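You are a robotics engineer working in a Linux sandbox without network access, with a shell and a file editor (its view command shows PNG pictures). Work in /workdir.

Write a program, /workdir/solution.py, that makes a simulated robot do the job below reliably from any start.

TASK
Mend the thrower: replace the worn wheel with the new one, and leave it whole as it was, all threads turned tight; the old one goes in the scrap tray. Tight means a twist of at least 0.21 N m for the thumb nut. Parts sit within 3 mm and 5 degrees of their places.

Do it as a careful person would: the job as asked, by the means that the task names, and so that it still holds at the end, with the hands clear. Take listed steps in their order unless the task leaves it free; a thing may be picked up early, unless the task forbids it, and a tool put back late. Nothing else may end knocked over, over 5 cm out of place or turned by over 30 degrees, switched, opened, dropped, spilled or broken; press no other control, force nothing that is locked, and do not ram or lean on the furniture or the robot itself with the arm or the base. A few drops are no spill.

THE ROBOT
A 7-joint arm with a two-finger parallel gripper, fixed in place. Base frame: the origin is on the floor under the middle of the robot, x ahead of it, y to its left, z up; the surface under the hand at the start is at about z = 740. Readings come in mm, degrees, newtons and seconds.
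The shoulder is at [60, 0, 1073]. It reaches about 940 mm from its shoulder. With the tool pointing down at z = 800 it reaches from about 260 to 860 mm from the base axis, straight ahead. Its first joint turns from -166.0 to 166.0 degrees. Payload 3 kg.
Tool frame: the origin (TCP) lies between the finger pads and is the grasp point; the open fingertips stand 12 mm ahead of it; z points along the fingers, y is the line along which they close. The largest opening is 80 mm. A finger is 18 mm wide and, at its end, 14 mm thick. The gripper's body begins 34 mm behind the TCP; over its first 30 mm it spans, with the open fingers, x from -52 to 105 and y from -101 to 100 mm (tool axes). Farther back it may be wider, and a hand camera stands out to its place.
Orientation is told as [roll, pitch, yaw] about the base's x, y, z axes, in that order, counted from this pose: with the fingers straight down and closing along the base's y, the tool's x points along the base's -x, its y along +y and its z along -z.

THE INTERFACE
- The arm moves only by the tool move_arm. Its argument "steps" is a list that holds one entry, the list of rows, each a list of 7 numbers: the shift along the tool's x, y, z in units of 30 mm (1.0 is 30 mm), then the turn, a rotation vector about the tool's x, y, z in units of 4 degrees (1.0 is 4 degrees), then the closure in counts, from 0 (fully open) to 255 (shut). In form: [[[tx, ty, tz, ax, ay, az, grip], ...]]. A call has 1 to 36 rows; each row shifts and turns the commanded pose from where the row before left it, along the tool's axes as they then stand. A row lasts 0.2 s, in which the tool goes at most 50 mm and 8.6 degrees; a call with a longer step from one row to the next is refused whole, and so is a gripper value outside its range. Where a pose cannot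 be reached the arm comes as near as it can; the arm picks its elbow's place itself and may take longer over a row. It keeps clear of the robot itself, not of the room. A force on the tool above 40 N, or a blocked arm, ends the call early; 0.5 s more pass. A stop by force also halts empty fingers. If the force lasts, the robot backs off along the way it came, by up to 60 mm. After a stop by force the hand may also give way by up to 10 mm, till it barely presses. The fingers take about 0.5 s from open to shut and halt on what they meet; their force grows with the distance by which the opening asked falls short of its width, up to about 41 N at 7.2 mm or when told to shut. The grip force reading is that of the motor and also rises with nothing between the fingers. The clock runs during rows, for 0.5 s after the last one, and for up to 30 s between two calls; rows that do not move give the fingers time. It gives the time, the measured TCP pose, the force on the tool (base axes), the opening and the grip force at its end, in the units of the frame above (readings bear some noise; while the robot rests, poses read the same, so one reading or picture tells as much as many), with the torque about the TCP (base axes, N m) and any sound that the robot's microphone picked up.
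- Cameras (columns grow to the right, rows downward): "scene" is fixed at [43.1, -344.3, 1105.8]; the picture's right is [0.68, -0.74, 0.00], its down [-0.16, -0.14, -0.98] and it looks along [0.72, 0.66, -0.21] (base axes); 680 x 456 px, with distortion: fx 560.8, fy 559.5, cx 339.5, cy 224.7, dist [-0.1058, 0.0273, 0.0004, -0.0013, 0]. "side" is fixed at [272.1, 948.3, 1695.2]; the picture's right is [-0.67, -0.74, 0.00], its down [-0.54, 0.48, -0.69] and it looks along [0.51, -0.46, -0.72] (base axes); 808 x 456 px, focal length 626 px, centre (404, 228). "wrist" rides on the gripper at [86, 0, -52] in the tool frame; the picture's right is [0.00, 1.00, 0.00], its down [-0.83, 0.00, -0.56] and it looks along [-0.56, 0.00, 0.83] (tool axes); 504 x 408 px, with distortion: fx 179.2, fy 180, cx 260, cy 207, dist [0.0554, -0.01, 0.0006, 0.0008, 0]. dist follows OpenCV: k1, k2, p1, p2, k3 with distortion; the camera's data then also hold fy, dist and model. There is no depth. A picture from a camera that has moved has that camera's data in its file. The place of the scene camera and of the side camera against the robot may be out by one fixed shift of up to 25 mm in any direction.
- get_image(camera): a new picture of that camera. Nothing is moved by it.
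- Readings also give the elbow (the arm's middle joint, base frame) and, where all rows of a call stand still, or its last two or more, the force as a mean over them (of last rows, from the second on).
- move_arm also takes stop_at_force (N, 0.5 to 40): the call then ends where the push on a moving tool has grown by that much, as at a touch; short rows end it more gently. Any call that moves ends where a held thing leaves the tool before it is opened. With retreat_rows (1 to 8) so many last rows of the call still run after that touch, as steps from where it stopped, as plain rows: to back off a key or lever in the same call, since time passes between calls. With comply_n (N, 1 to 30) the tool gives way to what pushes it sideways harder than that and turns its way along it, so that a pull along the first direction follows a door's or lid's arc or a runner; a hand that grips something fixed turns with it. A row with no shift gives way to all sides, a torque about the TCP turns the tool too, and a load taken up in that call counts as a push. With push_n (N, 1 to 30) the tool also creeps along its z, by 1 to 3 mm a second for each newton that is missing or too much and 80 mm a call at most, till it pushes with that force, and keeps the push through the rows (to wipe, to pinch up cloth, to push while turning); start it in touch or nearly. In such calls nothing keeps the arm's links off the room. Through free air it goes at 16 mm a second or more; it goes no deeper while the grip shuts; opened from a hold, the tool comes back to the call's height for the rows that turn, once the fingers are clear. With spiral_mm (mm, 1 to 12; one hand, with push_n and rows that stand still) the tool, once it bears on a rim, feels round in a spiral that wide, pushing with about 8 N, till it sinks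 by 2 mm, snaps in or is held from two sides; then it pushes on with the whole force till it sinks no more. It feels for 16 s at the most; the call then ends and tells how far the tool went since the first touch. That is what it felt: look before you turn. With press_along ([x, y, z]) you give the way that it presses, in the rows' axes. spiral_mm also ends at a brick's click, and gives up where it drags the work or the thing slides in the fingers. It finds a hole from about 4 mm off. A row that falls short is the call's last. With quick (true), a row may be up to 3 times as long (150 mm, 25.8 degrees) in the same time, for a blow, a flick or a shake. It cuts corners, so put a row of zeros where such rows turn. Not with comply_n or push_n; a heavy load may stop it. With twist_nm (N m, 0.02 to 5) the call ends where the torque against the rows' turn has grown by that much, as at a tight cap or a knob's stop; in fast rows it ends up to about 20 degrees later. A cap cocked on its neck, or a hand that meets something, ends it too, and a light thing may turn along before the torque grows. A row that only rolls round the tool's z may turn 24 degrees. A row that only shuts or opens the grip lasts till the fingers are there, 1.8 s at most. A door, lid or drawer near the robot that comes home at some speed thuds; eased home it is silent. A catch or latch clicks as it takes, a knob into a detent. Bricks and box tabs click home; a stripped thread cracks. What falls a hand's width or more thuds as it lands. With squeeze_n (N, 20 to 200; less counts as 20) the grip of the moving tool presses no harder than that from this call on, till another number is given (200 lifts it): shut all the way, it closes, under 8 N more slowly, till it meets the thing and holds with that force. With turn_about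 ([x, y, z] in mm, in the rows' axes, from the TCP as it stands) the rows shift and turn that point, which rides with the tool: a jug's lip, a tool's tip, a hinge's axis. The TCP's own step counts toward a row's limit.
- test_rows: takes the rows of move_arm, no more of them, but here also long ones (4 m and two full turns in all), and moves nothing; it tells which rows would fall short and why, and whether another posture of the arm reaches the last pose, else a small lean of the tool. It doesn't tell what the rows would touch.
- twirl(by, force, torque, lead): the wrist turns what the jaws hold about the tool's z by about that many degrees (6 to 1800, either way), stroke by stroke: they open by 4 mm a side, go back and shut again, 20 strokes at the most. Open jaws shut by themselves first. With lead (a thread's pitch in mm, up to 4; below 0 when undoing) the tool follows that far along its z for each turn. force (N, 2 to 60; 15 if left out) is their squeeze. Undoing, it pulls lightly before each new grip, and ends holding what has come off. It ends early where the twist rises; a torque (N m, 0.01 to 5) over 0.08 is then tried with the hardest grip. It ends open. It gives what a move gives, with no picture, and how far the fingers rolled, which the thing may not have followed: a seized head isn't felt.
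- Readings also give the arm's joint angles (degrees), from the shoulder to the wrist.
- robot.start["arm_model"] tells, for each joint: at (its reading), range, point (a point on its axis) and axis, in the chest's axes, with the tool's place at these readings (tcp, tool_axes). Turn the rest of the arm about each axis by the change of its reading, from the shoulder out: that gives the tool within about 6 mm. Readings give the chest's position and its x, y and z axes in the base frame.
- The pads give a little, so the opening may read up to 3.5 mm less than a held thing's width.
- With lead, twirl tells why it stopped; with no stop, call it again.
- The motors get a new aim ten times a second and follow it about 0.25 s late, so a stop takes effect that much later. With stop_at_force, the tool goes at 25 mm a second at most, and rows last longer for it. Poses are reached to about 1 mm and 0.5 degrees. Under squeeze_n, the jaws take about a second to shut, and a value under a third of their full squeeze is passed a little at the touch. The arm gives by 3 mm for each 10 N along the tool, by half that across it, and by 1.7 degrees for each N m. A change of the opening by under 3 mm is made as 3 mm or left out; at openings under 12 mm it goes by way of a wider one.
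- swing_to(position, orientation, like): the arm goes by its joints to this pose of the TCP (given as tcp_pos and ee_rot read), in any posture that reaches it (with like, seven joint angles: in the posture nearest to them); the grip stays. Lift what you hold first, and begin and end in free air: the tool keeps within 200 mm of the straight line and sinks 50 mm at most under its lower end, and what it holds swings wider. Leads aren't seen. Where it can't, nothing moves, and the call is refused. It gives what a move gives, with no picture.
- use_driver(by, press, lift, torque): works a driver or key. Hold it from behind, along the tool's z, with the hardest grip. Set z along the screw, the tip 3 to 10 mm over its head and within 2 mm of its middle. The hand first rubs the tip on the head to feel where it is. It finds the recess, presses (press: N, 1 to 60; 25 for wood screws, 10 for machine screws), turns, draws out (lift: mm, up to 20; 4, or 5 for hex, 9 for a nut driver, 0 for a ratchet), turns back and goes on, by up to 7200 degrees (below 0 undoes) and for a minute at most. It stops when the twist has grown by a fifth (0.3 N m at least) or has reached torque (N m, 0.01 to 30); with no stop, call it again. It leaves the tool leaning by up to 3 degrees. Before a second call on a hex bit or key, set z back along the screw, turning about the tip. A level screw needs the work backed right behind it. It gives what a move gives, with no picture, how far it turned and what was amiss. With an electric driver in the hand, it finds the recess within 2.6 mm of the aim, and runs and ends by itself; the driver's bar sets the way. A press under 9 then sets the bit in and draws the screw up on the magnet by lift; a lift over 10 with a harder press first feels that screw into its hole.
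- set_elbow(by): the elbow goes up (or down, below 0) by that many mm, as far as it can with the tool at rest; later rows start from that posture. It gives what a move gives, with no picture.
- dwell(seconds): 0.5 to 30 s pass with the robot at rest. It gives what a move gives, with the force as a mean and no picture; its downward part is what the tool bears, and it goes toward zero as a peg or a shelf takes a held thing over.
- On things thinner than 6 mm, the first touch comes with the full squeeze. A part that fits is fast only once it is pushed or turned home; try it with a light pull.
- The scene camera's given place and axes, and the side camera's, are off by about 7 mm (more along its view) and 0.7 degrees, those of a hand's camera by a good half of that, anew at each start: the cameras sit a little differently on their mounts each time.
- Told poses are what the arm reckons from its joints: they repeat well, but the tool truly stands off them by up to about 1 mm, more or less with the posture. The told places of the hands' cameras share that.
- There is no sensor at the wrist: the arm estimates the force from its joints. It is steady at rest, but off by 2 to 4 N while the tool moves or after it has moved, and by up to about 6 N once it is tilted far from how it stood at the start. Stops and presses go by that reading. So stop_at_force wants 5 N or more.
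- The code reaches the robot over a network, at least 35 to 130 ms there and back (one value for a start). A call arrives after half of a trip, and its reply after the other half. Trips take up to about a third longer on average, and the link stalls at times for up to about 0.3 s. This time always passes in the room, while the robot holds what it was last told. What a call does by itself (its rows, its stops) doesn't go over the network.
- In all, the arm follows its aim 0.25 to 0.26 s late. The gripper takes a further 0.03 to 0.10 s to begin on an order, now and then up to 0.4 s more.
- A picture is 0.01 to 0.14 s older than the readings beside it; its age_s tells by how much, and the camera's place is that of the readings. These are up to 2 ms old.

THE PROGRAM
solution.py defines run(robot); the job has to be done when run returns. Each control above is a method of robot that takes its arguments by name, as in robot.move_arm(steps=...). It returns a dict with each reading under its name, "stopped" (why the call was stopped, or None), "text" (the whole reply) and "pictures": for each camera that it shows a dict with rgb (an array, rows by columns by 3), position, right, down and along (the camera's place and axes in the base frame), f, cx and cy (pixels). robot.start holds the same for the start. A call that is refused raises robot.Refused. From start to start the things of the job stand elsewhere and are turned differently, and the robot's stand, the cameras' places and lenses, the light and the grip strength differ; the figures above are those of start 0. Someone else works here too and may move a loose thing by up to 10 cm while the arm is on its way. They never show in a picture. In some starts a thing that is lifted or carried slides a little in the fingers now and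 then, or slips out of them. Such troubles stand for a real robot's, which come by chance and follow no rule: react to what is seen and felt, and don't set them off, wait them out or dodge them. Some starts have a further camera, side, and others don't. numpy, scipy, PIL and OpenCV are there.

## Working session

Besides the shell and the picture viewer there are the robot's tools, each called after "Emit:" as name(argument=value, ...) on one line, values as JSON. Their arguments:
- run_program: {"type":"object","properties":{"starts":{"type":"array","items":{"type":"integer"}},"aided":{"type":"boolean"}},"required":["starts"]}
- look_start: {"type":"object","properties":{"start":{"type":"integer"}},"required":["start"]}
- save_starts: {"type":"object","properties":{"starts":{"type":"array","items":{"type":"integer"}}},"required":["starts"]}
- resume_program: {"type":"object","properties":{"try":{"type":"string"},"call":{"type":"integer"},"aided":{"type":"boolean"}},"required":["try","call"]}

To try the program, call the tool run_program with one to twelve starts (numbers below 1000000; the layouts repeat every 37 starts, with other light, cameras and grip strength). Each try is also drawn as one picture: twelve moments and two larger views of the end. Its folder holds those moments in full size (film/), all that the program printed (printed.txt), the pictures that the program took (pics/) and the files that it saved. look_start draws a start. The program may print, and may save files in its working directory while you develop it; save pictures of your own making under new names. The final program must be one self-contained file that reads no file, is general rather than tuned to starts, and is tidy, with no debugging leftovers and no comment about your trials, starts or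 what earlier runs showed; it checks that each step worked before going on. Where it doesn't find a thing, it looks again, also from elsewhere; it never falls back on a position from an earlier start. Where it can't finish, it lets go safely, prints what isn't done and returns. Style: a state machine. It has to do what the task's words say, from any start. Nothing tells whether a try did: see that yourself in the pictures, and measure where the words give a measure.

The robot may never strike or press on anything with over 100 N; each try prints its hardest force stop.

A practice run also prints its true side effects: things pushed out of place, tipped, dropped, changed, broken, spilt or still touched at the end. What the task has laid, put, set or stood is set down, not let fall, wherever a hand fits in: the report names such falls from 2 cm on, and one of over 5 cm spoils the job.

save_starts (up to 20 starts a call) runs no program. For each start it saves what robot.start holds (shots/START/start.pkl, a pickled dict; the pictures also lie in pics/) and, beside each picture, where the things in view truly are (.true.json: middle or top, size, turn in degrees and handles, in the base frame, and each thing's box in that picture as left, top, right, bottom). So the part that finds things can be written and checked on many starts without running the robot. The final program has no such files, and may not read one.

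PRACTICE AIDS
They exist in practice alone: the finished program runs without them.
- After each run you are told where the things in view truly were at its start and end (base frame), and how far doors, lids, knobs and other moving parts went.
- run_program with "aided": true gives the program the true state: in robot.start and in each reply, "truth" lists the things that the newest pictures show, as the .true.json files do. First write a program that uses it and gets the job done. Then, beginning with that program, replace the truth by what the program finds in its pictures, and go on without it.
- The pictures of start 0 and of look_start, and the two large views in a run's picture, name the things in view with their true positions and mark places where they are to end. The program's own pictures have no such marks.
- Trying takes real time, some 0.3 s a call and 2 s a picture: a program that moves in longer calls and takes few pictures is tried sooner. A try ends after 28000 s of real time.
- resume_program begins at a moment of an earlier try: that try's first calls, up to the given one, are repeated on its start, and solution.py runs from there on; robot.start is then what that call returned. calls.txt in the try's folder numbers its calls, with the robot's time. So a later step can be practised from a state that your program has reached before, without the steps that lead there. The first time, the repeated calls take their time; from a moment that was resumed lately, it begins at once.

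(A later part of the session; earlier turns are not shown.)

```bash
cd /workdir; cat dev/p1_arm.py
```

```text
"""Mend the ball thrower: swap the worn wheel for the new one and close it up again.

Lengths are in mm, angles in degrees, forces in N. A "yaw" of the hand is its turn about the
vertical; a "lean" tips it about the closing line of the fingers so that its camera rises;
a "bank" tips that line itself.
"""
from contextlib import suppress
from dataclasses import dataclass, replace
from enum import Enum
from functools import cached_property
from itertools import product

import cv2
import numpy as np
from scipy import ndimage
from scipy.optimize import least_squares, minimize
from scipy.spatial.transform import Rotation


class Trouble(Exception):
    """A step did not work; the state machine decides what follows."""


class Missing(Trouble):
    """A thing cannot be found, or cannot be taken where it lies."""


# ---------------------------------------------------------------------------- geometry
UP = np.array([0.0, 0.0, 1.0])
TOOL_DOWN = np.diag([-1.0, 1.0, -1.0])


def turn_z(angle):
    return Rotation.from_euler("z", angle, degrees=True).as_matrix()


def turn_by(vector):
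    return Rotation.from_rotvec(vector, degrees=True).as_matrix()


def attitude(yaw, lean=0.0, bank=0.0):
    """The tool's axes, as columns."""
    return Rotation.from_euler("xyz", [bank, lean, yaw], degrees=True).as_matrix() @ TOOL_DOWN


def unit(vector):
    return vector / np.linalg.norm(vector)


def heading(vector):
    return float(np.degrees(np.arctan2(vector[1], vector[0])))


def wrap(angle, period=360.0):
    return (angle + period / 2) % period - period / 2


def at_height(point, z):
    return np.array([point[0], point[1], z], float)


def apart(a, b):
    """Distance between two points as seen from above."""
    return float(np.hypot(a[0] - b[0], a[1] - b[1]))


def ring(radius, z=0.0, count=32):
    angles = np.linspace(0, 2 * np.pi, count, endpoint=False)
    return np.stack([radius * np.cos(angles), radius * np.sin(angles), np.full(count, z)], 1)


@dataclass
class Pose:
    place: np.ndarray
    axes: np.ndarray

    def at(self, local):
        return self.place + np.asarray(local, float) @ self.axes.T

    def local(self, points):
        return (np.asarray(points, float) - self.place) @ self.axes

    def angle_to(self, other):
        return float(np.degrees(Rotation.from_matrix(self.axes.T @ other.axes).magnitude()))

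    @property
    def yaw(self):
        return heading(self.axes[:, 0])

    @property
    def tilt(self):
        return float(np.degrees(np.arccos(np.clip(self.axes[2, 2], -1, 1))))


# ---------------------------------------------------------------------------- the arm
TABLE_ABOUT = 740.0
FINGER_TIP = 12.0            # the fingertips stand this far ahead of the TCP
CAMERA_OUT = 86.0            # and the camera this far to its side
WIDE_OPEN = 80.0
FULL_SQUEEZE = 200
TOUCH, BUMP = 7.0, 12.0      # growth of force that counts as a touch, and as something in the way
# The hand as boxes in the tool's frame that are open to the back: x from, x to, half width, front.
HAND_BOXES = [(-22, 22, 102, -33), (-33, 33, 104, -54), (-53, 0, 22, -42),   # body
              (74, 107, 22, -48), (0, 100, 16, -64), (-80, 60, 75, -105)]    # camera, its stalk, flange
LEAN_RANGE = (-25, 50)       # with more lean, one of them meets the table before the fingers do
UPPER_ARM, FOREARM, FOREARM_KINK = 326.6, 392.8, 12.1
WRIST_BACK, WRIST_SIDE = 207.0, 88.0     # from the TCP to the centre of the wrist
WRIST_RADIUS, WRIST_PLATE = 62.0, 100.0  # the wrist's bulk, and how far it goes on to one side
WRIST_REACH = (215.0, 708.0)             # the wrist is kept at such distances from the shoulder
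ROLL_RANGE = (-100.0, 215.0)             # what the last joint allows, with some help from the elbow
WOUND_UP = 70.0                          # a turn of the upper arm beyond which it does not come back by itself


def finger_depth(lean):
    """How far below the TCP the fingers end."""
    return FINGER_TIP * np.cos(np.radians(lean)) + 9 * abs(np.sin(np.radians(lean)))


class Arm:
    """Moves the tool through poses given in the base frame and keeps the last readings."""

    def __init__(self, robot):
        self.robot = robot
        start = robot.start
        self.shoulder = np.add(start["chest position"], start["arm_model"]["point"][1])
        self.gap = WIDE_OPEN
        self.sounds = ""
        self._read(start)
        self.aim, self.aim_axes = self.pos.copy(), self.axes.copy()

    def _read(self, reply):
        self.pos = np.array(reply["tcp_pos"], float)
        self.axes = attitude(*reply["ee_rot"][::-1])
        self.opening = reply["opening"]
        self.twist, self.joints = reply["moment"][2], reply["joint angles"]
        short = "at the end of its reach" if "out of reach" in reply["text"] else ""
        self.stopped, _, sequel = (reply["stopped"] or short).partition(";")
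        self.keeps_line = "row's line" in sequel
        self.sounds += str(reply.get("heard", ""))

    # ------------------------------------------------------------------------ its shape
    def bearing(self, point):
        return heading(point - self.shoulder)

    def angles(self, point, axes):
        """Yaw, lean and bank, the yaw counted so that it lies in the last joint's range."""
        bank, lean, yaw = Rotation.from_matrix(axes @ TOOL_DOWN).as_euler("xyz", degrees=True)
        middle = self.bearing(point) + np.mean(ROLL_RANGE)
        return np.array([middle + wrap(yaw - middle), lean, bank])

    @property
    def yaw(self):
        return self.angles(self.aim, self.aim_axes)[0]

    def wrist(self, point, axes):
        """With the elbow up: the centre of the wrist, the axis about which it bends, and its bend."""
        along = axes[:, 2]
        flange = point - WRIST_BACK * along
        left = side = unit(np.cross(UP, flange - self.shoulder))
        for _ in range(3):
            centre = flange - WRIST_SIDE * unit(np.cross(along, side))
            length = np.linalg.norm(centre - self.shoulder)
            dip = np.arccos(min((length ** 2 + FOREARM ** 2 - UPPER_ARM ** 2) / (2 * length * FOREARM), 1))
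            forearm = turn_by(left * (np.degrees(dip) + FOREARM_KINK)) @ (centre - self.shoulder) / length
            side = np.cross(forearm, along) + 0.1 * left
            side = unit(side - along * (side @ along)) * np.sign(side @ left)
        return centre, side, np.degrees(np.arctan2(np.cross(forearm, along) @ side, forearm @ along))

    def stretch(self, point, axes):
        return np.linalg.norm(self.wrist(point, axes)[0] - self.shoulder)

    def reaches(self, point, axes):
        centre, side, bend = self.wrist(point, axes)
        roll = -np.degrees(np.arctan2(side @ axes[:, 0], side @ axes[:, 1]))
        return bool(WRIST_REACH[0] <= np.linalg.norm(centre - self.shoulder) <= WRIST_REACH[1]
                    and abs(wrap(roll - np.mean(ROLL_RANGE))) <= np.ptp(ROLL_RANGE) / 2
                    and (bend > 8 or axes[2, 2] < -0.99)
                    and centre[2] + min(WRIST_PLATE * side[2], 0) > TABLE_ABOUT + WRIST_RADIUS + 10)

    def within_reach(self, point, axes):
        """The point, drawn towards the robot as far as the arm's length demands."""
        inward = -turn_z(self.bearing(point))[:, 0]
        for _ in range(100):
            if self.stretch(point, axes) <= WRIST_REACH[1] + 4:
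                break
            point = point + 4 * inward
        return point

    def clearance(self, obstacles, point, axes, gap, inner=0.0):
        """How far hand and wrist stay from obstacles at a pose; below zero where they meet them.
        The fingers need the room from a gap down to an inner one."""
        x, y, z = Pose(point, axes).local(obstacles).T
        y = np.abs(y)
        beyond = [np.max([low - x, x - high, y - half, z - front], 0) for low, high, half, front in HAND_BOXES]
        outer = gap / 2 + 15 + 0.45 * np.maximum(-z, 0)
        beyond.append(np.max([np.abs(x) - 10, inner / 2 - y, y - outer, z - FINGER_TIP], 0))
        centre, side, _ = self.wrist(point, axes)
        on_axis = centre + np.clip((obstacles - centre) @ side, 0, WRIST_PLATE)[:, None] * side
        return float(np.min(beyond + [np.linalg.norm(obstacles - on_axis, axis=1) - WRIST_RADIUS], initial=100.0))

    # ------------------------------------------------------------------------ its moves
    def follow(self, poses, **options):
        """Runs rows through each (position, axes, gap). Returns whether the last one was reached."""
        rows, ends = [], []
        pos, axes = self.aim, self.aim_axes
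        for goal, goal_axes, gap in poses:
            turn = Rotation.from_matrix(axes.T @ goal_axes).as_rotvec(degrees=True)
            shift = goal - pos
            only_rolls = np.linalg.norm(shift) + np.linalg.norm(turn[:2]) < 1e-6
            count = int(max(np.linalg.norm(turn) / (23.9 if only_rolls else 8.5), np.linalg.norm(shift) / 49)) + 1
            for _ in range(count):
                row = np.r_[axes.T @ shift / count / 30, turn / count / 4, 255 * (1 - gap / WIDE_OPEN)]
                rows.append([round(float(value), 7) for value in row])
                pos, axes = pos + shift / count, axes @ turn_by(turn / count)
                ends.append((pos, axes, gap))
        for first in range(0, len(rows), 36):
            origin = self.aim
            self._read(self.robot.move_arm(steps=[rows[first:first + 36]], **options))
            self.aim, self.aim_axes, self.gap = ends[first:first + 36][-1]
            if self.keeps_line:
                line = (self.aim - origin) / max(np.linalg.norm(self.aim - origin), 1e-6)
                self.aim = origin + line * ((self.pos - origin) @ line)
            elif self.stopped or "push_n" in options:
                self.aim, self.aim_axes = self.pos.copy(), self.axes.copy()
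            if self.stopped:
                return False
        return True

    def run(self, poses, **options):
        """Like follow, for a way on which nothing should stop the hand."""
        if not self.follow(poses, **options):
            raise Trouble(f"the arm was {self.stopped}")

    def glide(self, poses):
        """Like run, through free air. The known aim is drawn towards the readings, so it cannot drift."""
        for way in (poses, []):
            self.run(way + poses[-1:])
            miss = self.pos - self.aim
            lag = Rotation.from_matrix(self.aim_axes.T @ self.axes).as_rotvec(degrees=True)
            error = max(np.linalg.norm(miss) / 4, np.linalg.norm(lag) / 1.5)
            share = 0.3 if error < 1 else 1.0
            self.aim, self.aim_axes = self.aim + share * miss, self.aim_axes @ turn_by(share * lag)
            if share < 1:
                break
        if error > 4:
            raise Trouble("the arm fell short of its goal")

    def unwind(self, height):
        """High above the table, brings an arm that has wound itself up back to its plain posture."""
        bearing = self.bearing(self.aim)
        self.cross(self.shoulder + turn_z(bearing) @ (480, 0, 20), attitude(bearing + 45), height, self.gap)
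        with suppress(self.robot.Refused):
            self._read(self.robot.swing_to(position=self.pos.tolist(), orientation=[0.0, 0.0, bearing],
                                           like=[bearing, 0.0, 0.0, 120.0, 0.0, 60.0, 0.0]))
            self.aim, self.aim_axes = self.pos.copy(), self.axes.copy()

    def line(self, start, goal, step, axes=None, gap=None):
        """Poses along a straight line, in an attitude that stays."""
        axes, gap = self.aim_axes if axes is None else axes, self.gap if gap is None else gap
        count = int(np.linalg.norm(goal - start) / step) + 1
        return [(self.within_reach(point, axes), axes, gap) for point in np.linspace(start, goal, count + 1)[1:]]

    def sweep(self, point, first, last, lean, gap):
        """Poses that turn the hand about the vertical through a point, from one yaw to another."""
        count = int(abs(last - first) / (8.4 if lean else 23.8)) + 1
        return [(point, attitude(yaw, lean), gap) for yaw in np.linspace(first, last, count + 1)[1:]]

    def cross(self, end, axes, height, gap):
        """Up to a height and on to a pose. Steep leans are kept for the ends of the way."""
        poses = self.line(self.aim, at_height(self.aim, height), 30) if height > self.aim[2] + 1 else []
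        poses += poses[-1:]
        start = poses[-1][0] if poses else self.aim
        first, last = self.angles(self.aim, self.aim_axes), self.angles(end, axes)
        eased = [angles * (1, -8 < angles[1] < 32, 1) for angles in (first, last)]
        stops = np.hstack([[start, start, end, end], [first, *eased, last]])
        for here, there in zip(stops, stops[1:]):
            shift, turn = np.linalg.norm((there - here).reshape(2, 3), axis=1)
            count = int(np.ceil(max(shift / (35 if gap else 22), turn / 8.3)))
            for stop in np.linspace(here, there, count + 1)[1:]:
                poses.append((self.within_reach(stop[:3], attitude(*stop[3:])), attitude(*stop[3:]), gap))
        self.glide(poses or [(end, axes, gap)])

    def travel(self, goal, axes, height, gap=None):
        """Up to a height, across, and gently down to the goal."""
        if height and self.gap > 0 and abs(self.joints[2]) > WOUND_UP:
            self.unwind(height)
        self.cross(at_height(goal, max(goal[2], height)), axes, height, self.gap if gap is None else gap)
        if height > goal[2] + 1:
            self.approach(goal)

    def rise(self, by, step=8):
        self.run(self.line(self.aim, self.aim + by * UP, step))

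    def creep(self, goal, step=2.5, force=TOUCH):
        """Goes slowly along a straight line. Returns whether a touch stopped the hand."""
        if self.follow(self.line(self.aim, goal, step), stop_at_force=force):
            return False
        if "force" not in self.stopped:
            raise Trouble(f"the arm was {self.stopped}")
        return True

    def approach(self, goal, short=2.5, force=BUMP):
        """Goes carefully along a straight line on which nothing should be in the way."""
        for _ in range(2):
            if not self.creep(goal, 5, force) or np.linalg.norm(self.pos - goal) < short:
                return
        raise Trouble("something is in the hand's way")

    def touch_down(self, expected, beyond=8.0):
        """Lowers the hand until it bears on something. Returns how far above the expected height."""
        for _ in range(4):
            before = self.pos[2]
            touched = self.creep(at_height(self.aim, expected - beyond))
            if not touched or not expected + 2 < self.pos[2] < before - 1:
                break
        return self.pos[2] - expected

    def set_gap(self, gap):
        self.run([(self.aim, self.aim_axes, gap)], squeeze_n=FULL_SQUEEZE)

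    def feel_for_hole(self):
        """Pushes straight down and circles. Returns whether what is held has found its pin."""
        axes = self.aim_axes
        self.follow([(self.aim, axes, self.gap)] * 3, push_n=8, spiral_mm=4,
                    press_along=[float(value) for value in -axes[2]])
        return "sank" in self.stopped
```

```bash
cd /workdir; sed -n 1,450p dev/p5_job.py
```

```text
# ---------------------------------------------------------------------------- looking about
HOVER = 65.0                 # the hand looks at a thing from this far above its grip
AMPLE = 15.0                 # more room than this round the hand is no gain
SEARCH_SPOTS = [(-60, -260), (-220, -100), (140, -260), (-220, 150), (-120, -440), (-40, 230),
                (-260, -330), (170, 0), (0, 0)]


class Looker:
    """Finds things with the hand's camera."""

    def __init__(self, robot):
        self.robot, self.arm = robot, Arm(robot)
        self.wood, self.mount = wood_hue(robot.start["pictures"]["wrist"]), np.zeros(6)
        self.table = None
        self.hood_held, self.hood_near = False, None

    @property
    def cruise(self):
        """The height at which the hand, with a part in it, passes over all that it works on."""
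        if self.table is None:
            return TABLE_ABOUT + HOOD_TOP + 70
        if self.table.hood is None:
            return self.table.z + 280
        return max(solid[:, 2].max() for solid in self.table.solids()) + 38

    def look(self):
        picture = self.robot.get_image(camera="wrist")["pictures"]["wrist"]
        view = View(picture, self.wood, self.mount, Pose(self.arm.pos, self.arm.axes), self.arm.opening)
        if self.table and not self.hood_held:
            self.table.note(view)
        return view

    def look_from(self, point, axes):
        """A picture from a pose, or from as near to it as the arm's length and tall things allow."""
        arm, obstacles = self.arm, self.table.obstacles() if self.table else np.zeros((0, 3))
        point = arm.within_reach(point, axes)
        for _ in range(30):
            if arm.clearance(obstacles, point, axes, WIDE_OPEN) > AMPLE:
                break
            point = point + (15 * UP if point[2] < self.cruise else turn_z(arm.bearing(point)) @ (-15, 0, 0))
        arm.travel(point, axes, self.cruise, None if arm.gap == 0 else WIDE_OPEN)
        return self.look()

    def look_down_on(self, point, height=60.0):
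        """A picture from that far above the cruising height, with the camera nearly over a point."""
        axes = attitude(self.arm.bearing(point))
        return self.look_from(at_height(point - 30 * axes[:, 0], self.cruise + height), axes)

    def search(self, near):
        """Yields pictures: of a place, of its surroundings, and then of the whole table."""
        around = near + [(-140, 0, 0), (70, 110, 0), (70, -110, 0)] @ turn_z(self.arm.bearing(near)).T
        spots = sorted((self.table.thrower.at((*xy, 0)) for xy in SEARCH_SPOTS), key=lambda spot: apart(spot, near))
        for spot in [near, *around, *spots]:
            if apart(spot, self.arm.shoulder) > 330:
                yield self.look_down_on(spot)

    def locate_tray(self, near):
        for view in self.search(near):
            tray = find_tray(view, self.table.z)
            if tray:
                self.table.tray = tray
                return view
        raise Missing("the scrap tray is nowhere to be seen")

    def locate_hood(self):
        """Finds the hood, however it lies."""
        levels = self.table.z + HOOD_HEIGHT + np.array([0, 25, 50, 75])
        for view in self.search(self.hood_near):
            spot = blue_spot(view, levels[1])
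            if spot is not None:
                view = self.look_down_on(spot + turn_z(self.arm.bearing(spot)) @ (30, 0, 0), 0)
                guesses = [match_hood(view, at_height(spot, level)) for level in levels]
                self.table.hood = measure_hood(view, [guess for guess in guesses if guess])
                if self.table.hood:
                    return
        raise Missing("the hood is nowhere to be seen")

    def locate(self, thing):
        """Searches for a part and finds out how it lies."""
        near, refuted = thing.pose.place, []
        for view in self.search(near):
            for place in self.table.likely_places(view, thing, near)[:3]:
                if all(np.linalg.norm(place - other) > thing.part.radius for other in refuted):
                    if self.examine(thing, place):
                        return
                    refuted.append(place)
        raise Missing(f"the {thing.part.name} is nowhere to be seen")

    def examine(self, thing, place):
        """Whether a part lies at a place, by close pictures from above and from two sides."""
        patches, solids = [], self.table.screens(thing, place)
        for turn, beyond in ((0, 70), (-80, -30), (130, -30)):
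            axes = attitude(self.arm.bearing(place) + turn)
            view = self.look_from(place + (HOVER + thing.part.height) * UP - beyond * axes[:, 0], axes)
            patches.append(Patch(view, thing.part, place, solids))
        fit = fit_anyhow(patches, place, thing.pose.axes[:, 2])
        if fit.match < GOOD_MATCH:
            return False
        thing.pose, thing.where = fit.pose, Where.ASTRAY
        if self.table.is_parked(thing):
            thing.where = Where.PARKED
        print(f"The {thing.part.name} is {thing.where.value}, tilted by {fit.pose.tilt:.0f} degrees.")
        return True

    def sees(self, thing):
        """Whether a new picture shows a part as it is thought to lie. Its pose is then made exact."""
        ground = thing.ground
        patches = [Patch(self.look(), thing.part, ground, self.table.screens(thing, ground))]
        fit = fit_part(patches, ground, thing.pose.axes, 2)
        if fit.match < GOOD_MATCH or apart(fit.pose.place, thing.pose.place) > 9:
            return False
        thing.pose = fit.pose
        return True


# ---------------------------------------------------------------------------- handling
TURNING_LEANS = (0, 15, 18, 21, 24, 27, 30)
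TURNING_GAP, FEELING_GAP = 44.0, 12.0
TIGHTENING_SQUEEZE = 36
SLIDE = 8.0                  # a part may have slid this far in the fingers and still be fitted
HOOD_LIFT = 105.0


@dataclass
class Hold:
    """A pose of the hand, the opening with which it comes, and the width of what it takes."""
    point: np.ndarray
    axes: np.ndarray
    gap: float
    width: float
    cost: float = 0.0
    centred: bool = True


def open_gap(width):
    return min(width + 18, WIDE_OPEN)


def grip_point(thing, lean):
    """Where the TCP takes a part: by its widest piece, the fingers clear of what it lies on."""
    part, pose = thing.part, thing.pose
    waist, heights = pose.at(np.mean(part.drums[-1][1:]) * UP), pose.at(part.rims)[..., 2]
    return at_height(waist, max(waist[2], heights.max() - 24, heights.min() + max(part.grip, finger_depth(lean) + 1)))


def righting_lean(part, axis):
    """For a part with a given axis in the tool's frame: the lean in which the hand can set it down
    most upright, and the tilt that is left then."""
    if abs(axis[1]) > 0.7:
        return 0.0, 90.0
    middle = np.mean(LEAN_RANGE)
    upright = middle + wrap(np.degrees(np.arctan2(axis[0], -axis[2])) - middle, 360 if 180 in part.stances else 180)
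    lean = np.clip(upright, *LEAN_RANGE)
    return lean, abs(upright - lean)


class Handler(Looker):
    """Takes things, carries them, sets them down and turns them."""

    def best_hold(self, holds, obstacles, least):
        """The hold with the best balance of cost and room, of those that can be reached; or None."""
        arm, best_score, best = self.arm, -np.inf, None
        obstacles = obstacles[np.linalg.norm((obstacles - holds[0].point)[:, :2], axis=1) < 290]
        yaws = np.array([arm.angles(hold.point, hold.axes)[0] for hold in holds])
        rolls = yaws - arm.bearing(holds[0].point) - np.mean(ROLL_RANGE)
        costs = [hold.cost for hold in holds] + 0.02 * np.abs(yaws - arm.yaw) + 0.2 * np.maximum(np.abs(rolls) - 110, 0)
        for cost, hold in sorted(zip(costs, holds), key=lambda pair: pair[0]):
            if AMPLE - cost <= best_score:
                break
            if arm.reaches(hold.point, hold.axes) and arm.reaches(hold.point + HOVER * UP, hold.axes):
                free = arm.clearance(obstacles, hold.point, hold.axes, hold.gap, hold.width)
                score = min(free, AMPLE) - cost + min(free - 2, 0) * 15
                if free >= least and score > best_score:
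                    best_score, best = score, hold
        return best

    def holds_on(self, thing, wanted):
        """The ways to take a part. Those cost least after which it is upright, in a wanted lean if any."""
        part, axis = thing.part, thing.pose.axes[:, 2]
        for lean in (LEAN_RANGE[0], -15, *TURNING_LEANS, 40, LEAN_RANGE[1]):
            point = grip_point(thing, lean)
            for yaw in heading(axis) + np.arange(0, 360, 10):
                axes = attitude(yaw, lean)
                askew = np.degrees(np.arcsin(min(abs(axis @ axes[:, 1]), 1)))
                if not 15 < askew < 85:
                    width = part.width if askew <= 15 else part.height
                    cost = (0.3 * min(askew, 90 - askew) + 0.5 * righting_lean(part, axis @ axes)[1] + 0.2 * abs(lean)
                            + 25 * (thing.pose.tilt < 1 and wanted not in (None, lean)))
                    for aside, (gap, extra) in product((0, 4, -4), ((open_gap(width), 0), (width + 9, 7))):
                        yield Hold(point + turn_z(yaw) @ (aside, 0, 0), axes, gap, width,
                                   cost + extra + 7 * abs(aside), centred=not aside)

    # ------------------------------------------------------------------------ taking parts
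    def check_held(self, thing):
        if abs(self.arm.opening - thing.width) > 3.5:
            raise Trouble(f"the hand does not hold the {thing.part.name}")

    def take(self, thing, point, width):
        """From above: down round a part, and shut."""
        arm = self.arm
        if apart(point, arm.aim) > 0.2:
            arm.approach(at_height(point, arm.aim[2]))
        arm.approach(point, short=3.5)
        arm.set_gap(0)
        thing.width = width
        self.check_held(thing)

    def lift(self, thing, force=20):
        """Draws what the fingers have taken a little way up; from then on it counts as held."""
        arm = self.arm
        tool = Pose(arm.pos, arm.axes)
        thing.pose, thing.where = Pose(tool.local(thing.pose.place), arm.axes.T @ thing.pose.axes), Where.HELD
        if force:
            arm.approach(arm.aim + 15 * UP, force=force)
        else:
            arm.rise(15, step=3)
        self.check_held(thing)

    def free_hand(self):
        arm = self.arm
        arm.set_gap(min(arm.opening + 14, WIDE_OPEN) if arm.gap == 0 else arm.gap)
        arm.rise(max(self.cruise - arm.aim[2], 0), step=12)

    def pick_up(self, thing, wanted=None):
        """Picks a loose part up, wherever and however it lies. Returns whether it stood upright and
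        is held by its middle."""
        part, failed, unseen = thing.part, [], []
        for _ in range(8):
            if thing.where is Where.LOST:
                self.locate(thing)
            holds, obstacles = list(self.holds_on(thing, wanted)), self.table.obstacles(thing)
            for hold in holds:
                hold.cost += 40 * sum(apart(hold.point, other.point) < 10 and np.trace(hold.axes.T @ other.axes) > 2.85
                                      for other in failed)
            hold = self.best_hold(holds, obstacles[obstacles[:, 2] > thing.ground[2] + 2.5], -4)
            if hold is None:
                thing.where = Where.LOST
                raise Missing(f"the hand cannot get at the {part.name}")
            try:
                self.arm.travel(hold.point + HOVER * UP, hold.axes, self.cruise, hold.gap)
                before = thing.pose.place
                if not self.sees(thing) and all(apart(before, place) > 3 for place in unseen):
                    unseen.append(before)        # if it is found there again, it is only hidden from here
                    thing.where = Where.LOST
                    continue
                self.take(thing, hold.point + thing.pose.place - before, hold.width)
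            except Trouble as trouble:
                print(f"Another look is needed: {trouble}.")
                failed.append(hold)
                thing.pose, thing.where = Pose(thing.pose.place, np.eye(3)), Where.LOST
                self.free_hand()
                continue
            upright = thing.pose.tilt < 0.01 and hold.centred
            self.lift(thing)
            return upright
        raise Missing(f"the {part.name} could not be picked up")

    def fetch(self, thing, lean=0):
        """Gets a loose part into the hand so that it is upright in a given lean."""
        for _ in range(8):
            if self.pick_up(thing, lean) and abs(self.arm.angles(self.arm.aim, self.arm.aim_axes)[1] - lean) < 1.5:
                return
            self.park(thing)
        raise Trouble(f"the {thing.part.name} will not stand upright")

    def take_off_shaft(self, thing):
        part, point = thing.part, grip_point(thing, 0)
        self.arm.travel(point + 30 * UP, attitude(self.table.thrower.yaw), self.cruise, open_gap(part.width))
        self.take(thing, point, part.width)
        self.lift(thing, force=None)
        if self.arm.pos[2] < point[2] + 10:
            thing.pose, thing.where = Pose(thing.home, np.eye(3)), Where.SEATED
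            raise Trouble(f"the {part.name} does not come off")
        self.arm.rise(part.pin, step=10)
        self.check_held(thing)

    # ------------------------------------------------------------------------ setting parts down
    @staticmethod
    def hang(thing, axes):
        """How far a held part reaches below the TCP in an attitude."""
        return -(thing.pose.at(thing.part.rims) @ axes[2]).min()

    def can_right(self, point, direction, obstacles):
        """Whether a part that lies at a point, its top in some direction, can be taken in a steep lean."""
        return any(self.arm.reaches(point, axes) and self.arm.clearance(obstacles, point, axes, 50) > 6
                   for axes in (attitude(direction + 180, LEAN_RANGE[0]), attitude(direction, LEAN_RANGE[1])))

    def hold_over(self, thing, ground, lean, obstacles, least):
        """The best way to set a held part down on a place with a lean, or None."""
        point = ground + max(self.hang(thing, attitude(0, lean)), finger_depth(lean)) * UP
        obstacles = obstacles[obstacles[:, 2] > ground[2] + 2.5]
        holds = [Hold(point, attitude(yaw, lean), thing.width + 12, thing.width) for yaw in range(0, 360, 10)]
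        for hold in holds:
            axis = hold.axes @ thing.pose.axes[:, 2]
            if abs(axis[2]) < 0.7:
                hold.cost = 20 * sum(not self.can_right(point, heading(axis) + off, obstacles) for off in (-15, 15))
        return self.best_hold(holds, obstacles, least)

    def set_down(self, thing, hold, ground):
        """From above: down until the part bears on the ground, and away without it."""
        arm = self.arm
        self.check_held(thing)
        arm.creep(hold.point + 20 * UP, 5, BUMP)
        if arm.touch_down(hold.point[2]) > 2 * SLIDE:
            raise Trouble(f"something lies under the {thing.part.name}")
        self.check_held(thing)
        middle = Pose(arm.pos, arm.axes).at(thing.pose.at(thing.part.height / 2 * UP))
        axes = arm.axes @ thing.pose.axes
        arm.set_gap(hold.gap)
        thing.pose = Pose(at_height(middle, ground[2]), axes if abs(axes[2, 2]) < 0.7 else np.eye(3))
        thing.where = Where.ASTRAY
        arm.rise(25, step=12)
        arm.run(arm.line(arm.aim, arm.aim + (HOVER - 25) * UP, 25, gap=open_gap(thing.width)))

    def free_spot(self, thing, lean, ample):
        """A place on the table for a held part, and the way to set it down there."""
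        arm, obstacles, options = self.arm, self.table.obstacles(), []
        for spot in self.table.spots(thing.part, ample)[:400]:
            if arm.reaches(spot + turn_z(arm.bearing(spot)) @ (30, 0, FINGER_TIP), attitude(arm.bearing(spot))):
                hold = self.hold_over(thing, spot, lean, obstacles, 12)
                options += [(spot, hold)] if hold else []
                if len(options) == 15 or hold and not hold.cost:
                    break
        if not options:
            raise Trouble(f"there is no room for the {thing.part.name}")
        return min(options, key=lambda option: option[1].cost)

    def park(self, thing):
        """Sets a held part down on a free spot of the table, as upright as the hand can."""
        arm, part, table = self.arm, thing.part, self.table
        lean, tilt = righting_lean(part, thing.pose.axes[:, 2])
        for _ in range(4):
            spot, hold = self.free_spot(thing, lean, ample=65 if tilt < 2 else 115)
            arm.travel(hold.point + (HOVER + part.radius) * UP, hold.axes, self.cruise)
            self.check_held(thing)
            view = self.look()
            view.covered |= view.outline(view.tool.at(thing.pose.at(part.solid) * 1.2 + 2 * SLIDE * UP * (part.solid[:, 2:] == 0)))
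            if table.confirm(view, table.within(spot, part.radius + 30)):
                self.set_down(thing, hold, spot)
                thing.where = Where.PARKED if tilt < 2 and self.sees(thing) else Where.LOST
                return
        raise Trouble(f"there is no free spot for the {part.name}")

    def put_aside(self, thing):
        """Sees to it that a part that is off the thrower stands upright on the table."""
        for _ in range(8):
            if thing.where is Where.LOST:
                self.locate(thing)
            if thing.where not in (Where.HELD, Where.ASTRAY):
                return
            if thing.where is Where.ASTRAY:
                self.pick_up(thing)
            self.park(thing)
        raise Trouble(f"the {thing.part.name} will not stand upright")

    def bring_over_seat(self, thing, axes):
        self.arm.travel(thing.home + (self.hang(thing, axes) + thing.part.pin + 20) * UP, axes, self.cruise)
        self.check_held(thing)

    def slip_on(self, thing, short=0.0):
        """From above its pin: lowers a held part to so far short of its seat, feeling for the hole."""
        arm = self.arm
        rest = thing.home[2] + short + self.hang(thing, arm.aim_axes)
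        for _ in range(3):
            left = arm.touch_down(rest, beyond=4)
            self.check_held(thing)
            if left < 1.8:
                return
            captured = arm.feel_for_hole()
            self.check_held(thing)
            if arm.pos[2] < rest + (SLIDE if captured else 1.8):
                return
        raise Trouble(f"the {thing.part.name} does not go on")

    def leave_on_seat(self, thing):
        """Lets go of a part, and feels with the fingertips whether it is all the way down."""
        arm, part = self.arm, thing.part
        arm.run([(at_height(arm.aim, arm.pos[2]), arm.aim_axes, 0)])
        arm.set_gap(open_gap(part.width))
        thing.pose, thing.where = Pose(thing.home, np.eye(3)), Where.LOST
        top = thing.home + (part.height + finger_depth(arm.angles(arm.aim, arm.aim_axes)[1])) * UP
        arm.run(arm.line(arm.aim, top + 14 * UP, 12))
        arm.set_gap(FEELING_GAP)
        left = arm.touch_down(top[2], beyond=5)
        arm.rise(25, step=12)
        if abs(left) > 2.3:
            raise Trouble(f"the {part.name} is not felt on its seat")
        thing.where = Where.SEATED

    # ------------------------------------------------------------------------ threads
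    def turning_range(self, nut):
        """The least lean with which the hand can turn a nut well, and the yaws that it has then."""
        point = nut.home + NUT.grip * UP
        for lean in TURNING_LEANS:
            yaws = self.arm.bearing(point) + np.arange(100 if lean else ROLL_RANGE[0] + 3, ROLL_RANGE[1] - 18)
            yaws = [yaw for yaw in yaws if self.arm.reaches(point, attitude(yaw, lean))]
            if len(yaws) > 80:
                break
        if len(yaws) < 30:
            raise Trouble("a thumb nut is out of reach")
        return lean, yaws[0], yaws[-1]

    @staticmethod
    def nut_point(nut):
        return nut.home + (NUT.grip + np.clip(nut.undone * PITCH / 360, 0, THREAD_LENGTH)) * UP

    def take_nut(self, nut, axes):
        self.arm.travel(self.nut_point(nut) + 35 * UP, axes, self.cruise, TURNING_GAP)
        self.take(nut, self.nut_point(nut), NUT.width)

    def stroke(self, nut, first, last, lean, lead, squeeze):
        """Takes a new grip on a nut at one yaw and turns it to another, the hand leading it up or
        down a little."""
        arm = self.arm
        point = at_height(nut.home, arm.pos[2])
        poses = [(point, attitude(arm.yaw, lean), arm.gap)]
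        if abs(arm.yaw - first) > 1:
            poses += [(point, attitude(arm.yaw, lean), TURNING_GAP)]
            point = self.nut_point(nut)
            poses += arm.sweep(point, arm.yaw, first, lean, TURNING_GAP)
            poses += poses[-1:]
        poses += [(point, attitude(first, lean), 0), (point + lead * UP, attitude(first, lean), 0)]
        arm.run(poses + arm.sweep(point + lead * UP, first, last, lean, 0), squeeze_n=squeeze)
        self.check_held(nut)
        nut.undone += last - first

    def comes_up(self):
        """Whether the held nut follows a light pull; if not, the hand goes back down."""
        arm, start = self.arm, self.arm.aim
        for pull in (4, 8):
            arm.run([(start + pull * UP, arm.aim_axes, 0)])
            if arm.aim[2] - arm.pos[2] > 2:
                arm.run([(start, arm.aim_axes, 0)])
                return False
        return True

    def feel_twist(self, lean):
        """The mean torque on the hand over three small turns in the tightening sense."""
        arm, readings = self.arm, []
        for _ in range(3):
            arm.run([(arm.aim, attitude(arm.yaw - 3, lean), arm.gap)])
            readings.append(arm.twist)
        return float(np.mean(readings))

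    def lift_nut(self, nut):
        nut.pose = Pose(self.arm.pos - NUT.grip * UP, np.eye(3))
        self.lift(nut)
```

```bash
cd /workdir; sed -n 450,890p dev/p5_job.py
```

```text
    def unscrew(self, nut):
        lean, low, high = self.turning_range(nut)
        self.take_nut(nut, attitude(low, lean))
        nut.where = Where.SEATED
        while nut.undone < 2 * 360 * THREAD_LENGTH / PITCH:
            self.stroke(nut, low, high, lean, 3, FULL_SQUEEZE)
            if self.arm.aim[2] - self.arm.pos[2] < 1.2 and self.comes_up():
                return self.lift_nut(nut)
        raise Trouble("a thumb nut does not come off")

    def start_nut(self, nut, lean, low, high):
        """Sets a nut on its stud and turns it until its thread holds it."""
        self.fetch(nut, lean)
        self.bring_over_seat(nut, attitude(high, lean))
        self.slip_on(nut, THREAD_LENGTH)
        nut.pose, nut.where = Pose(nut.home, np.eye(3)), Where.LOST
        nut.undone = start = 360 * THREAD_LENGTH / PITCH
        while nut.undone > start - 450:
            self.stroke(nut, high, low, lean, -2, TIGHTENING_SQUEEZE)
        if self.comes_up():
            self.lift_nut(nut)
            raise Trouble("a thumb nut does not take its thread")
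        nut.where = Where.SEATED

    def screw_on(self, nut):
        """Turns a nut down its stud until the fingers slip on it, measuring the torque."""
        arm = self.arm
        lean, low, high = self.turning_range(nut)
        low += 9
        if nut.where is Where.SEATED:
            self.take_nut(nut, attitude(high, lean))
        else:
            self.start_nut(nut, lean, low, high)
        while nut.undone > 30:
            self.stroke(nut, high, low, lean, -1, TIGHTENING_SQUEEZE)
        arm.run([(self.nut_point(nut), arm.aim_axes, TURNING_GAP)] + arm.sweep(self.nut_point(nut), arm.yaw, low + 40, lean, TURNING_GAP)
                + arm.sweep(self.nut_point(nut), low + 40, low + 9, lean, TURNING_GAP))
        idle, passed = np.mean([self.feel_twist(lean) for _ in range(2)]), 0
        while passed < 2:
            if nut.undone < -1000:
                nut.undone = 0.0
                raise Trouble("a thumb nut does not get tight")
            squeeze = TIGHTENING_SQUEEZE if nut.undone > -500 else FULL_SQUEEZE
            self.stroke(nut, min(high, low + (50 if passed else 100)), low, lean, -1, squeeze)
            twist = self.feel_twist(lean) - idle
            passed = passed + 1 if twist > 1.25 * TIGHT else 0
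        print(f"A thumb nut is tight at {twist:.2f} N m.")
        nut.undone = 0.0
        try:
            self.leave_on_seat(nut)
        except Trouble:
            nut.where = Where.SEATED
            raise
        nut.where = Where.TIGHT

    # ------------------------------------------------------------------------ the hood
    def reaches_handle(self, hood):
        handle = hood.at(HANDLE)
        return all(self.arm.reaches(handle + turn_z(self.arm.bearing(handle)) @ (out, 0, up), hood.axes @ attitude(90))
                   for out, up in ((20, 0), (20, 150), (-90, 0)))

    def lose_hood(self):
        self.hood_held, self.hood_near, self.table.hood = False, self.arm.pos, None

    def take_hood(self):
        """Measures the hood afresh from above its handle, takes hold of that and lifts it clear."""
        arm, table = self.arm, self.table
        for _ in range(5):
            if table.hood is None:
                self.locate_hood()
            expected = table.hood
            arm.travel(expected.at(HANDLE + 90 * UP), expected.axes @ attitude(90), self.cruise, 40)
            table.hood = hood = measure_hood(self.look(), [expected])
            if hood is None:
                self.lose_hood()
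            elif np.linalg.norm(hood.place - expected.place) < 10 and hood.angle_to(expected) < 5:
                break
        else:
            raise Trouble("the pictures of the hood do not agree")
        arm.travel(hood.at(HANDLE + 60 * UP), hood.axes @ attitude(90), 0)
        self.lose_hood()
        arm.approach(hood.at(HANDLE), short=4)
        arm.set_gap(0)
        self.check_hood_held()
        self.hood_held = True
        arm.approach(at_height(arm.aim, table.thrower.place[2] + HANDLE[2] + HOOD_LIFT), force=25)

    def check_hood_held(self):
        if abs(self.arm.opening - HANDLE_WIDTH) > 3.5:
            raise Trouble("the hand does not hold the hood")

    def held_hood(self):
        """The pose of the hood in the hand, where it may have slid or swung."""
        self.check_hood_held()
        view, guesses = self.look(), []
        for swing, slide in ((0, 0), (0, 12), (-18, 5), (18, 5)):
            axes = self.arm.axes @ attitude(90, swing).T
            guesses.append(Pose(self.arm.pos - axes @ (HANDLE + slide * UP), axes))
        rough = tip_hood(view, guesses)
        return fit_hood([view], rough, (10,) * 6) or rough

    def carry_hood(self, goal, above, high=False):
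        """Takes the held hood to so far above a pose; a high way leads over the thrower."""
        hood, arm = self.held_hood(), self.arm
        turn = goal.axes @ hood.axes.T
        offset = turn @ (arm.pos - hood.place) + arm.aim - arm.pos
        level = self.table.thrower.place[2] + HOOD_LIFT + offset[2] + 130 * np.sin(np.radians(hood.tilt))
        arm.travel(goal.place + above * UP + offset, turn @ arm.aim_axes, level if high else 0)

    def release_hood(self, near):
        """Lets go of the hood and measures where it lies."""
        self.check_hood_held()
        self.arm.set_gap(40)
        self.lose_hood()
        self.arm.rise(25, step=12)
        self.arm.rise(65, step=25)
        self.table.hood = measure_hood(self.look(), [near])
        if self.table.hood is None:
            raise Trouble("the hood is not seen where it was set down")

    def park_hood(self):
        spot = self.table.hood_spot
        self.carry_hood(spot, 50, high=True)
        self.carry_hood(spot, 20)
        self.arm.touch_down(self.arm.aim[2] - 20)
        self.release_hood(spot)


# ---------------------------------------------------------------------------- the job
CALIBRATION_VIEWS = [((-35, -25, 95), -55), ((-35, 0, 95), 50), ((-45, -25, 90), 160)]
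TRIES = 8                    # of each state


class State(Enum):
    SURVEY = "find the thrower, the new wheel and the scrap tray"
    UNDO_NUTS = "undo the thumb nuts"
    LIFT_HOOD = "lift the hood off"
    GATHER_NUTS = "have the thumb nuts at hand"
    CHOOSE_WHEEL = "tell which wheel is worn"
    PULL_CAP = "pull the shaft cap off"
    TAKE_SPACER = "take the spacer off"
    SCRAP_WHEEL = "put the worn wheel in the scrap tray"
    FIT_WHEEL = "fit the new wheel"
    FIT_SPACER = "put the spacer back"
    FIT_CAP = "press the shaft cap on"
    FIT_HOOD = "put the hood back"
    FIT_NUTS = "turn the thumb nuts tight"
    INSPECT = "check the finished work"
    DONE = "done"


class Job(Handler):
    """The state machine. Each state has a method that does what is left of its step, checks it
    and names the next state; after a trouble the hand is freed and the state begins again."""

    def __init__(self, robot):
        super().__init__(robot)
        self.nuts, self.stacks = [], []
        self.cap = self.spacer = self.worn_wheel = self.new_wheel = None

    def find_thrower(self):
        """The hood's rough pose and the picture that showed it."""
        level = TABLE_ABOUT + HOOD_TOP
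        views = [View(picture, wood_hue(picture)) for picture in self.robot.start["pictures"].values()]
        guesses = [blue_spot(view, level - 25) for view in views]
        guesses = [guess for guess in guesses if guess is not None and apart(guess, self.arm.shoulder) < 1000]
        guesses += [self.arm.shoulder + turn_z(bearing) @ (600, 0, 0) for bearing in (30, 75, -15, -60, 120)]
        for guess in guesses:
            for _ in range(2):
                view = self.look_down_on(guess - turn_z(self.arm.bearing(guess)) @ (95, 0, 0), 130)
                guess = blue_spot(view, level - 10)
                if guess is None:
                    break
                rough = match_hood(view, at_height(guess, level))
                rough = rough and fit_hood([view], rough, (20, 20, 0, 0, 0, 10))
                if rough and apart(rough.place, view.camera.place) < 260:
                    return rough, view
        raise Missing("the thrower is nowhere to be seen")

    def measure_thrower(self):
        """The thrower's exact pose, from pictures that also calibrate the camera and from a touch."""
        arm = self.arm
        rough, overview = self.find_thrower()
        views = [overview] + [self.look_from(rough.at(local), attitude(rough.yaw + yaw)) for local, yaw in CALIBRATION_VIEWS]
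        rough = fit_hood(views, rough, (20, 20, 10, 0, 0, 10), self.mount)
        if rough is None:
            raise Trouble("the pictures of the hood do not agree")
        arm.travel(rough.at((-50, -55, FINGER_TIP + 25)), arm.aim_axes, self.cruise, gap=0)
        error = arm.touch_down(rough.place[2] + FINGER_TIP, beyond=20)
        arm.run(arm.line(arm.aim, arm.aim + 20 * UP, 8, gap=WIDE_OPEN))
        thrower = fit_hood(views, Pose(rough.place + error * UP, rough.axes), (20, 20, 0, 0, 0, 10), self.mount)
        if thrower is None or abs(error) > 18:
            raise Trouble("what the fingers felt does not agree with the pictures")
        return thrower, views

    def survey(self):
        self.mount, self.table = np.zeros(6), None
        thrower, views = self.measure_thrower()
        beside = thrower.at((*SEARCH_SPOTS[0], 0))
        views.append(self.look_down_on(beside, 100))
        table = self.table = Table(thrower, views)
        self.nuts = [Thing.seated(NUT, thrower, xy) for xy in STUDS]
        self.stacks = [[Thing.seated(part, thrower, xy) for part in (CAP, SPACER, NEW_WHEEL)] for xy in SHAFTS]
        self.new_wheel = Thing(NEW_WHEEL, None, Pose(beside, np.eye(3)), Where.LOST)
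        table.things = [*self.nuts, *self.stacks[0], *self.stacks[1], self.new_wheel]
        self.locate_tray(beside)
        self.locate(self.new_wheel)
        table.choose_hood_spot(self.reaches_handle)
        return State.UNDO_NUTS

    def undo_nuts(self):
        for nut in self.nuts:
            if nut.where in (Where.SEATED, Where.TIGHT):
                self.unscrew(nut)
            try:
                self.put_aside(nut)
            except Missing as trouble:
                print(f"That has to wait until the hood is off: {trouble}.")
        return State.LIFT_HOOD

    def hood_is_aside(self):
        table, hood = self.table, self.table.hood
        return (hood.tilt < 2.5 and abs(hood.place[2] - HOOD_HEIGHT - table.z) < 4
                and (apart(hood.place, table.hood_spot.place) < 15
                     or outside_hood(hood, np.vstack(table.solids()[:1] + [table.tray.place] + [
                         thing.ground for thing in table.others()])).min() > 80))

    def lift_hood(self):
        table = self.table
        if table.hood is None:
            self.locate_hood()
        if not self.hood_is_aside():
            for _ in range(3):
                if table.confirm(self.look_down_on(table.hood_spot.place), outside_hood(table.hood_spot, table.cells) < 10):
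                    break
                table.choose_hood_spot(self.reaches_handle)
            self.take_hood()
            self.park_hood()
            if not self.hood_is_aside():
                raise Trouble("the hood does not stand on the table")
        table.hood_spot = Pose(at_height(table.hood.place, table.z + HOOD_HEIGHT), turn_z(table.hood.yaw))
        return State.GATHER_NUTS

    def gather_nuts(self):
        for nut in self.nuts:
            self.put_aside(nut)
        return State.FIT_HOOD if self.new_wheel.where is Where.SEATED else State.CHOOSE_WHEEL

    def choose_wheel(self):
        thrower = self.table.thrower
        view = self.look_from(thrower.at((0, 0, 80)), attitude(thrower.yaw))
        orange = [view.share(NEW_WHEEL.colours, wheel.home + ring(23, NEW_WHEEL.height)) for *_, wheel in self.stacks]
        if min(orange) > 0.2 or max(orange) < 0.4:
            raise Trouble("it is not clear which wheel is worn")
        self.cap, self.spacer, self.worn_wheel = self.stacks[int(np.argmin(orange))]
        self.worn_wheel.part, self.new_wheel.home = WORN_WHEEL, self.worn_wheel.home
        return State.PULL_CAP

    def pull_cap(self):
        if self.cap.where is Where.SEATED:
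            self.take_off_shaft(self.cap)
        self.put_aside(self.cap)
        return State.TAKE_SPACER

    def take_spacer(self):
        if self.spacer.where is Where.SEATED:
            self.take_off_shaft(self.spacer)
        self.put_aside(self.spacer)
        return State.SCRAP_WHEEL

    def check_scrapped(self):
        table, wheel = self.table, self.worn_wheel
        view = self.locate_tray(table.tray.place)
        places = [place for place in table.likely_places(view, wheel, table.tray.place)[:2] if table.in_tray(place)]
        if not places:
            wheel.where = Where.LOST
            return False
        wheel.pose, wheel.where = Pose(places[0], np.eye(3)), Where.SCRAPPED
        return True

    def scrap_wheel(self):
        arm, table, wheel = self.arm, self.table, self.worn_wheel
        if wheel.where is Where.SEATED:
            self.take_off_shaft(wheel)
        else:
            self.fetch(wheel)
        for _ in range(4):
            expected = table.tray
            ground = arm.within_reach(expected.place + (TRAY_FLOOR + FINGER_TIP) * UP, attitude(0)) - FINGER_TIP * UP
            hold = self.hold_over(wheel, ground, 0, table.obstacles(), -3)
            if hold is None or not table.in_tray(ground):
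                self.locate_tray(expected.place)
                continue
            arm.travel(at_height(hold.point, self.cruise), hold.axes, self.cruise)
            self.check_held(wheel)
            table.tray = find_tray(self.look(), table.z) or expected
            if table.tray is expected:
                self.locate_tray(expected.place)
            elif apart(table.tray.place, expected.place) < 10:
                break
        else:
            raise Trouble("the hand cannot get into the scrap tray")
        self.set_down(wheel, hold, ground)
        if not self.check_scrapped():
            raise Trouble("the worn wheel is not seen in the scrap tray")
        return State.INSPECT if self.new_wheel.where is Where.SEATED else State.FIT_WHEEL

    def fit_wheel(self):
        wheel, arm, yaw = self.new_wheel, self.arm, self.table.thrower.yaw
        self.fetch(wheel)
        self.bring_over_seat(wheel, attitude(yaw))
        top = arm.pos + (NEW_WHEEL.height - self.hang(wheel, arm.axes)) * UP
        hub = find_hub(self.look(), top)
        if hub is None or apart(hub[0], top) > 4:
            raise Trouble("the new wheel has slid in the fingers")
        arm.travel(arm.aim, attitude(arm.yaw + np.clip(wrap(yaw - hub[1], 60), -28, 28)), 0)
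        self.slip_on(wheel)
        self.leave_on_seat(wheel)
        return State.FIT_SPACER

    def fit_spacer(self):
        self.fetch(self.spacer)
        self.bring_over_seat(self.spacer, attitude(self.table.thrower.yaw))
        self.slip_on(self.spacer)
        self.leave_on_seat(self.spacer)
        return State.FIT_CAP

    def fit_cap(self):
        cap, arm = self.cap, self.arm
        self.fetch(cap)
        self.bring_over_seat(cap, attitude(self.table.thrower.yaw))
        arm.sounds = ""
        self.slip_on(cap, 1.5)
        for force in (25, 36, 40):
            if "snap" not in arm.sounds:
                arm.creep(arm.aim - 18 * UP, 2, force)
        if "snap" not in arm.sounds:
            raise Trouble("the shaft cap does not snap home")
        self.leave_on_seat(cap)
        return State.FIT_HOOD

    def hood_is_on(self):
        hood, seat = self.table.hood, self.table.thrower
        return hood is not None and np.linalg.norm(hood.place - seat.place) < 2.5 and hood.angle_to(seat) < 1.5

    def fit_hood(self):
        arm, seat = self.arm, self.table.thrower
        if self.table.hood is None:
            self.locate_hood()
        if not self.hood_is_on():
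            self.take_hood()
            self.carry_hood(seat, HOOD_LIFT, high=True)
            self.carry_hood(seat, 30)
            for nudge in [(0, 0, 0)] * 2 + list(ring(0.8, count=6)):
                self.carry_hood(Pose(seat.at(nudge), seat.axes), 18)
                arm.touch_down(arm.aim[2] - 18, beyond=6)
                if self.held_hood().place[2] < seat.place[2] + 4:
                    break
                arm.rise(10)
            else:
                raise Trouble("the hood does not go over the studs")
            self.release_hood(seat)
            if not self.hood_is_on():
                raise Trouble("the hood does not sit on the thrower")
        return State.FIT_NUTS

    def fit_nuts(self):
        try:
            for nut in self.nuts:
                if nut.where is not Where.TIGHT:
                    self.screw_on(nut)
        except Missing as trouble:
            print(f"The hood has to come off again: {trouble}.")
            return State.UNDO_NUTS
        return State.INSPECT

    def inspect(self):
        seat = self.table.thrower
        if not self.check_scrapped():
            return State.SCRAP_WHEEL
        view = self.look_down_on(seat.at((20, 0, 0)), 40)
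        hood = measure_hood(view, [seat])
        if (hood is None or apart(hood.place, seat.place) > 3
                or any(view.share(NUT.colours, nut.home + ring(9, NUT.height)) < 0.5 for nut in self.nuts)):
            raise Trouble("the thrower does not look whole")
        return State.DONE

    def recover(self):
        """After a trouble: sets down what is still in the hand, and notes what has left it."""
        arm = self.arm
        held = next((thing for thing in self.table.things if thing.where is Where.HELD), None) if self.table else None
        grips = arm.gap == 0 and arm.opening > 7 and "left the tool" not in arm.stopped
        if grips and self.hood_held:
            self.park_hood()
        elif grips and held:
            held.width = arm.opening
            self.park(held)
            held.where = Where.LOST
        else:
            if held:
                held.pose, held.where = Pose(arm.pos, np.eye(3)), Where.LOST
            if self.hood_held:
                self.lose_hood()
            self.free_hand()

    def give_up(self):
        """Lets go safely and takes the hand away."""
        arm = self.arm
        try:
            self.recover()
        except (Trouble, self.robot.Refused):
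            with suppress(Trouble, self.robot.Refused):
                if arm.gap == 0:
                    arm.touch_down(TABLE_ABOUT)
                self.free_hand()

    def run(self):
        state, entries, troubled = State.SURVEY, dict.fromkeys(State, 0), False
        while state is not State.DONE and entries[state] < TRIES:
            print(f"Next: {state.value}.")
            entries[state] += 1
            try:
                if troubled:
                    self.recover()
                    troubled = False
                state = getattr(self, state.name.lower())()
            except (Trouble, self.robot.Refused) as trouble:
                print(f"That did not work: {trouble}.")
                entries[state] += 2 * isinstance(trouble, Missing)
                troubled = True
        if state is State.DONE:
            print("The thrower is mended.")
        else:
            self.give_up()
            states = list(State)
            print("Not done: " + "; ".join(step.value for step in states[states.index(state):-1]) + ".")


def run(robot):
    Job(robot).run()
```

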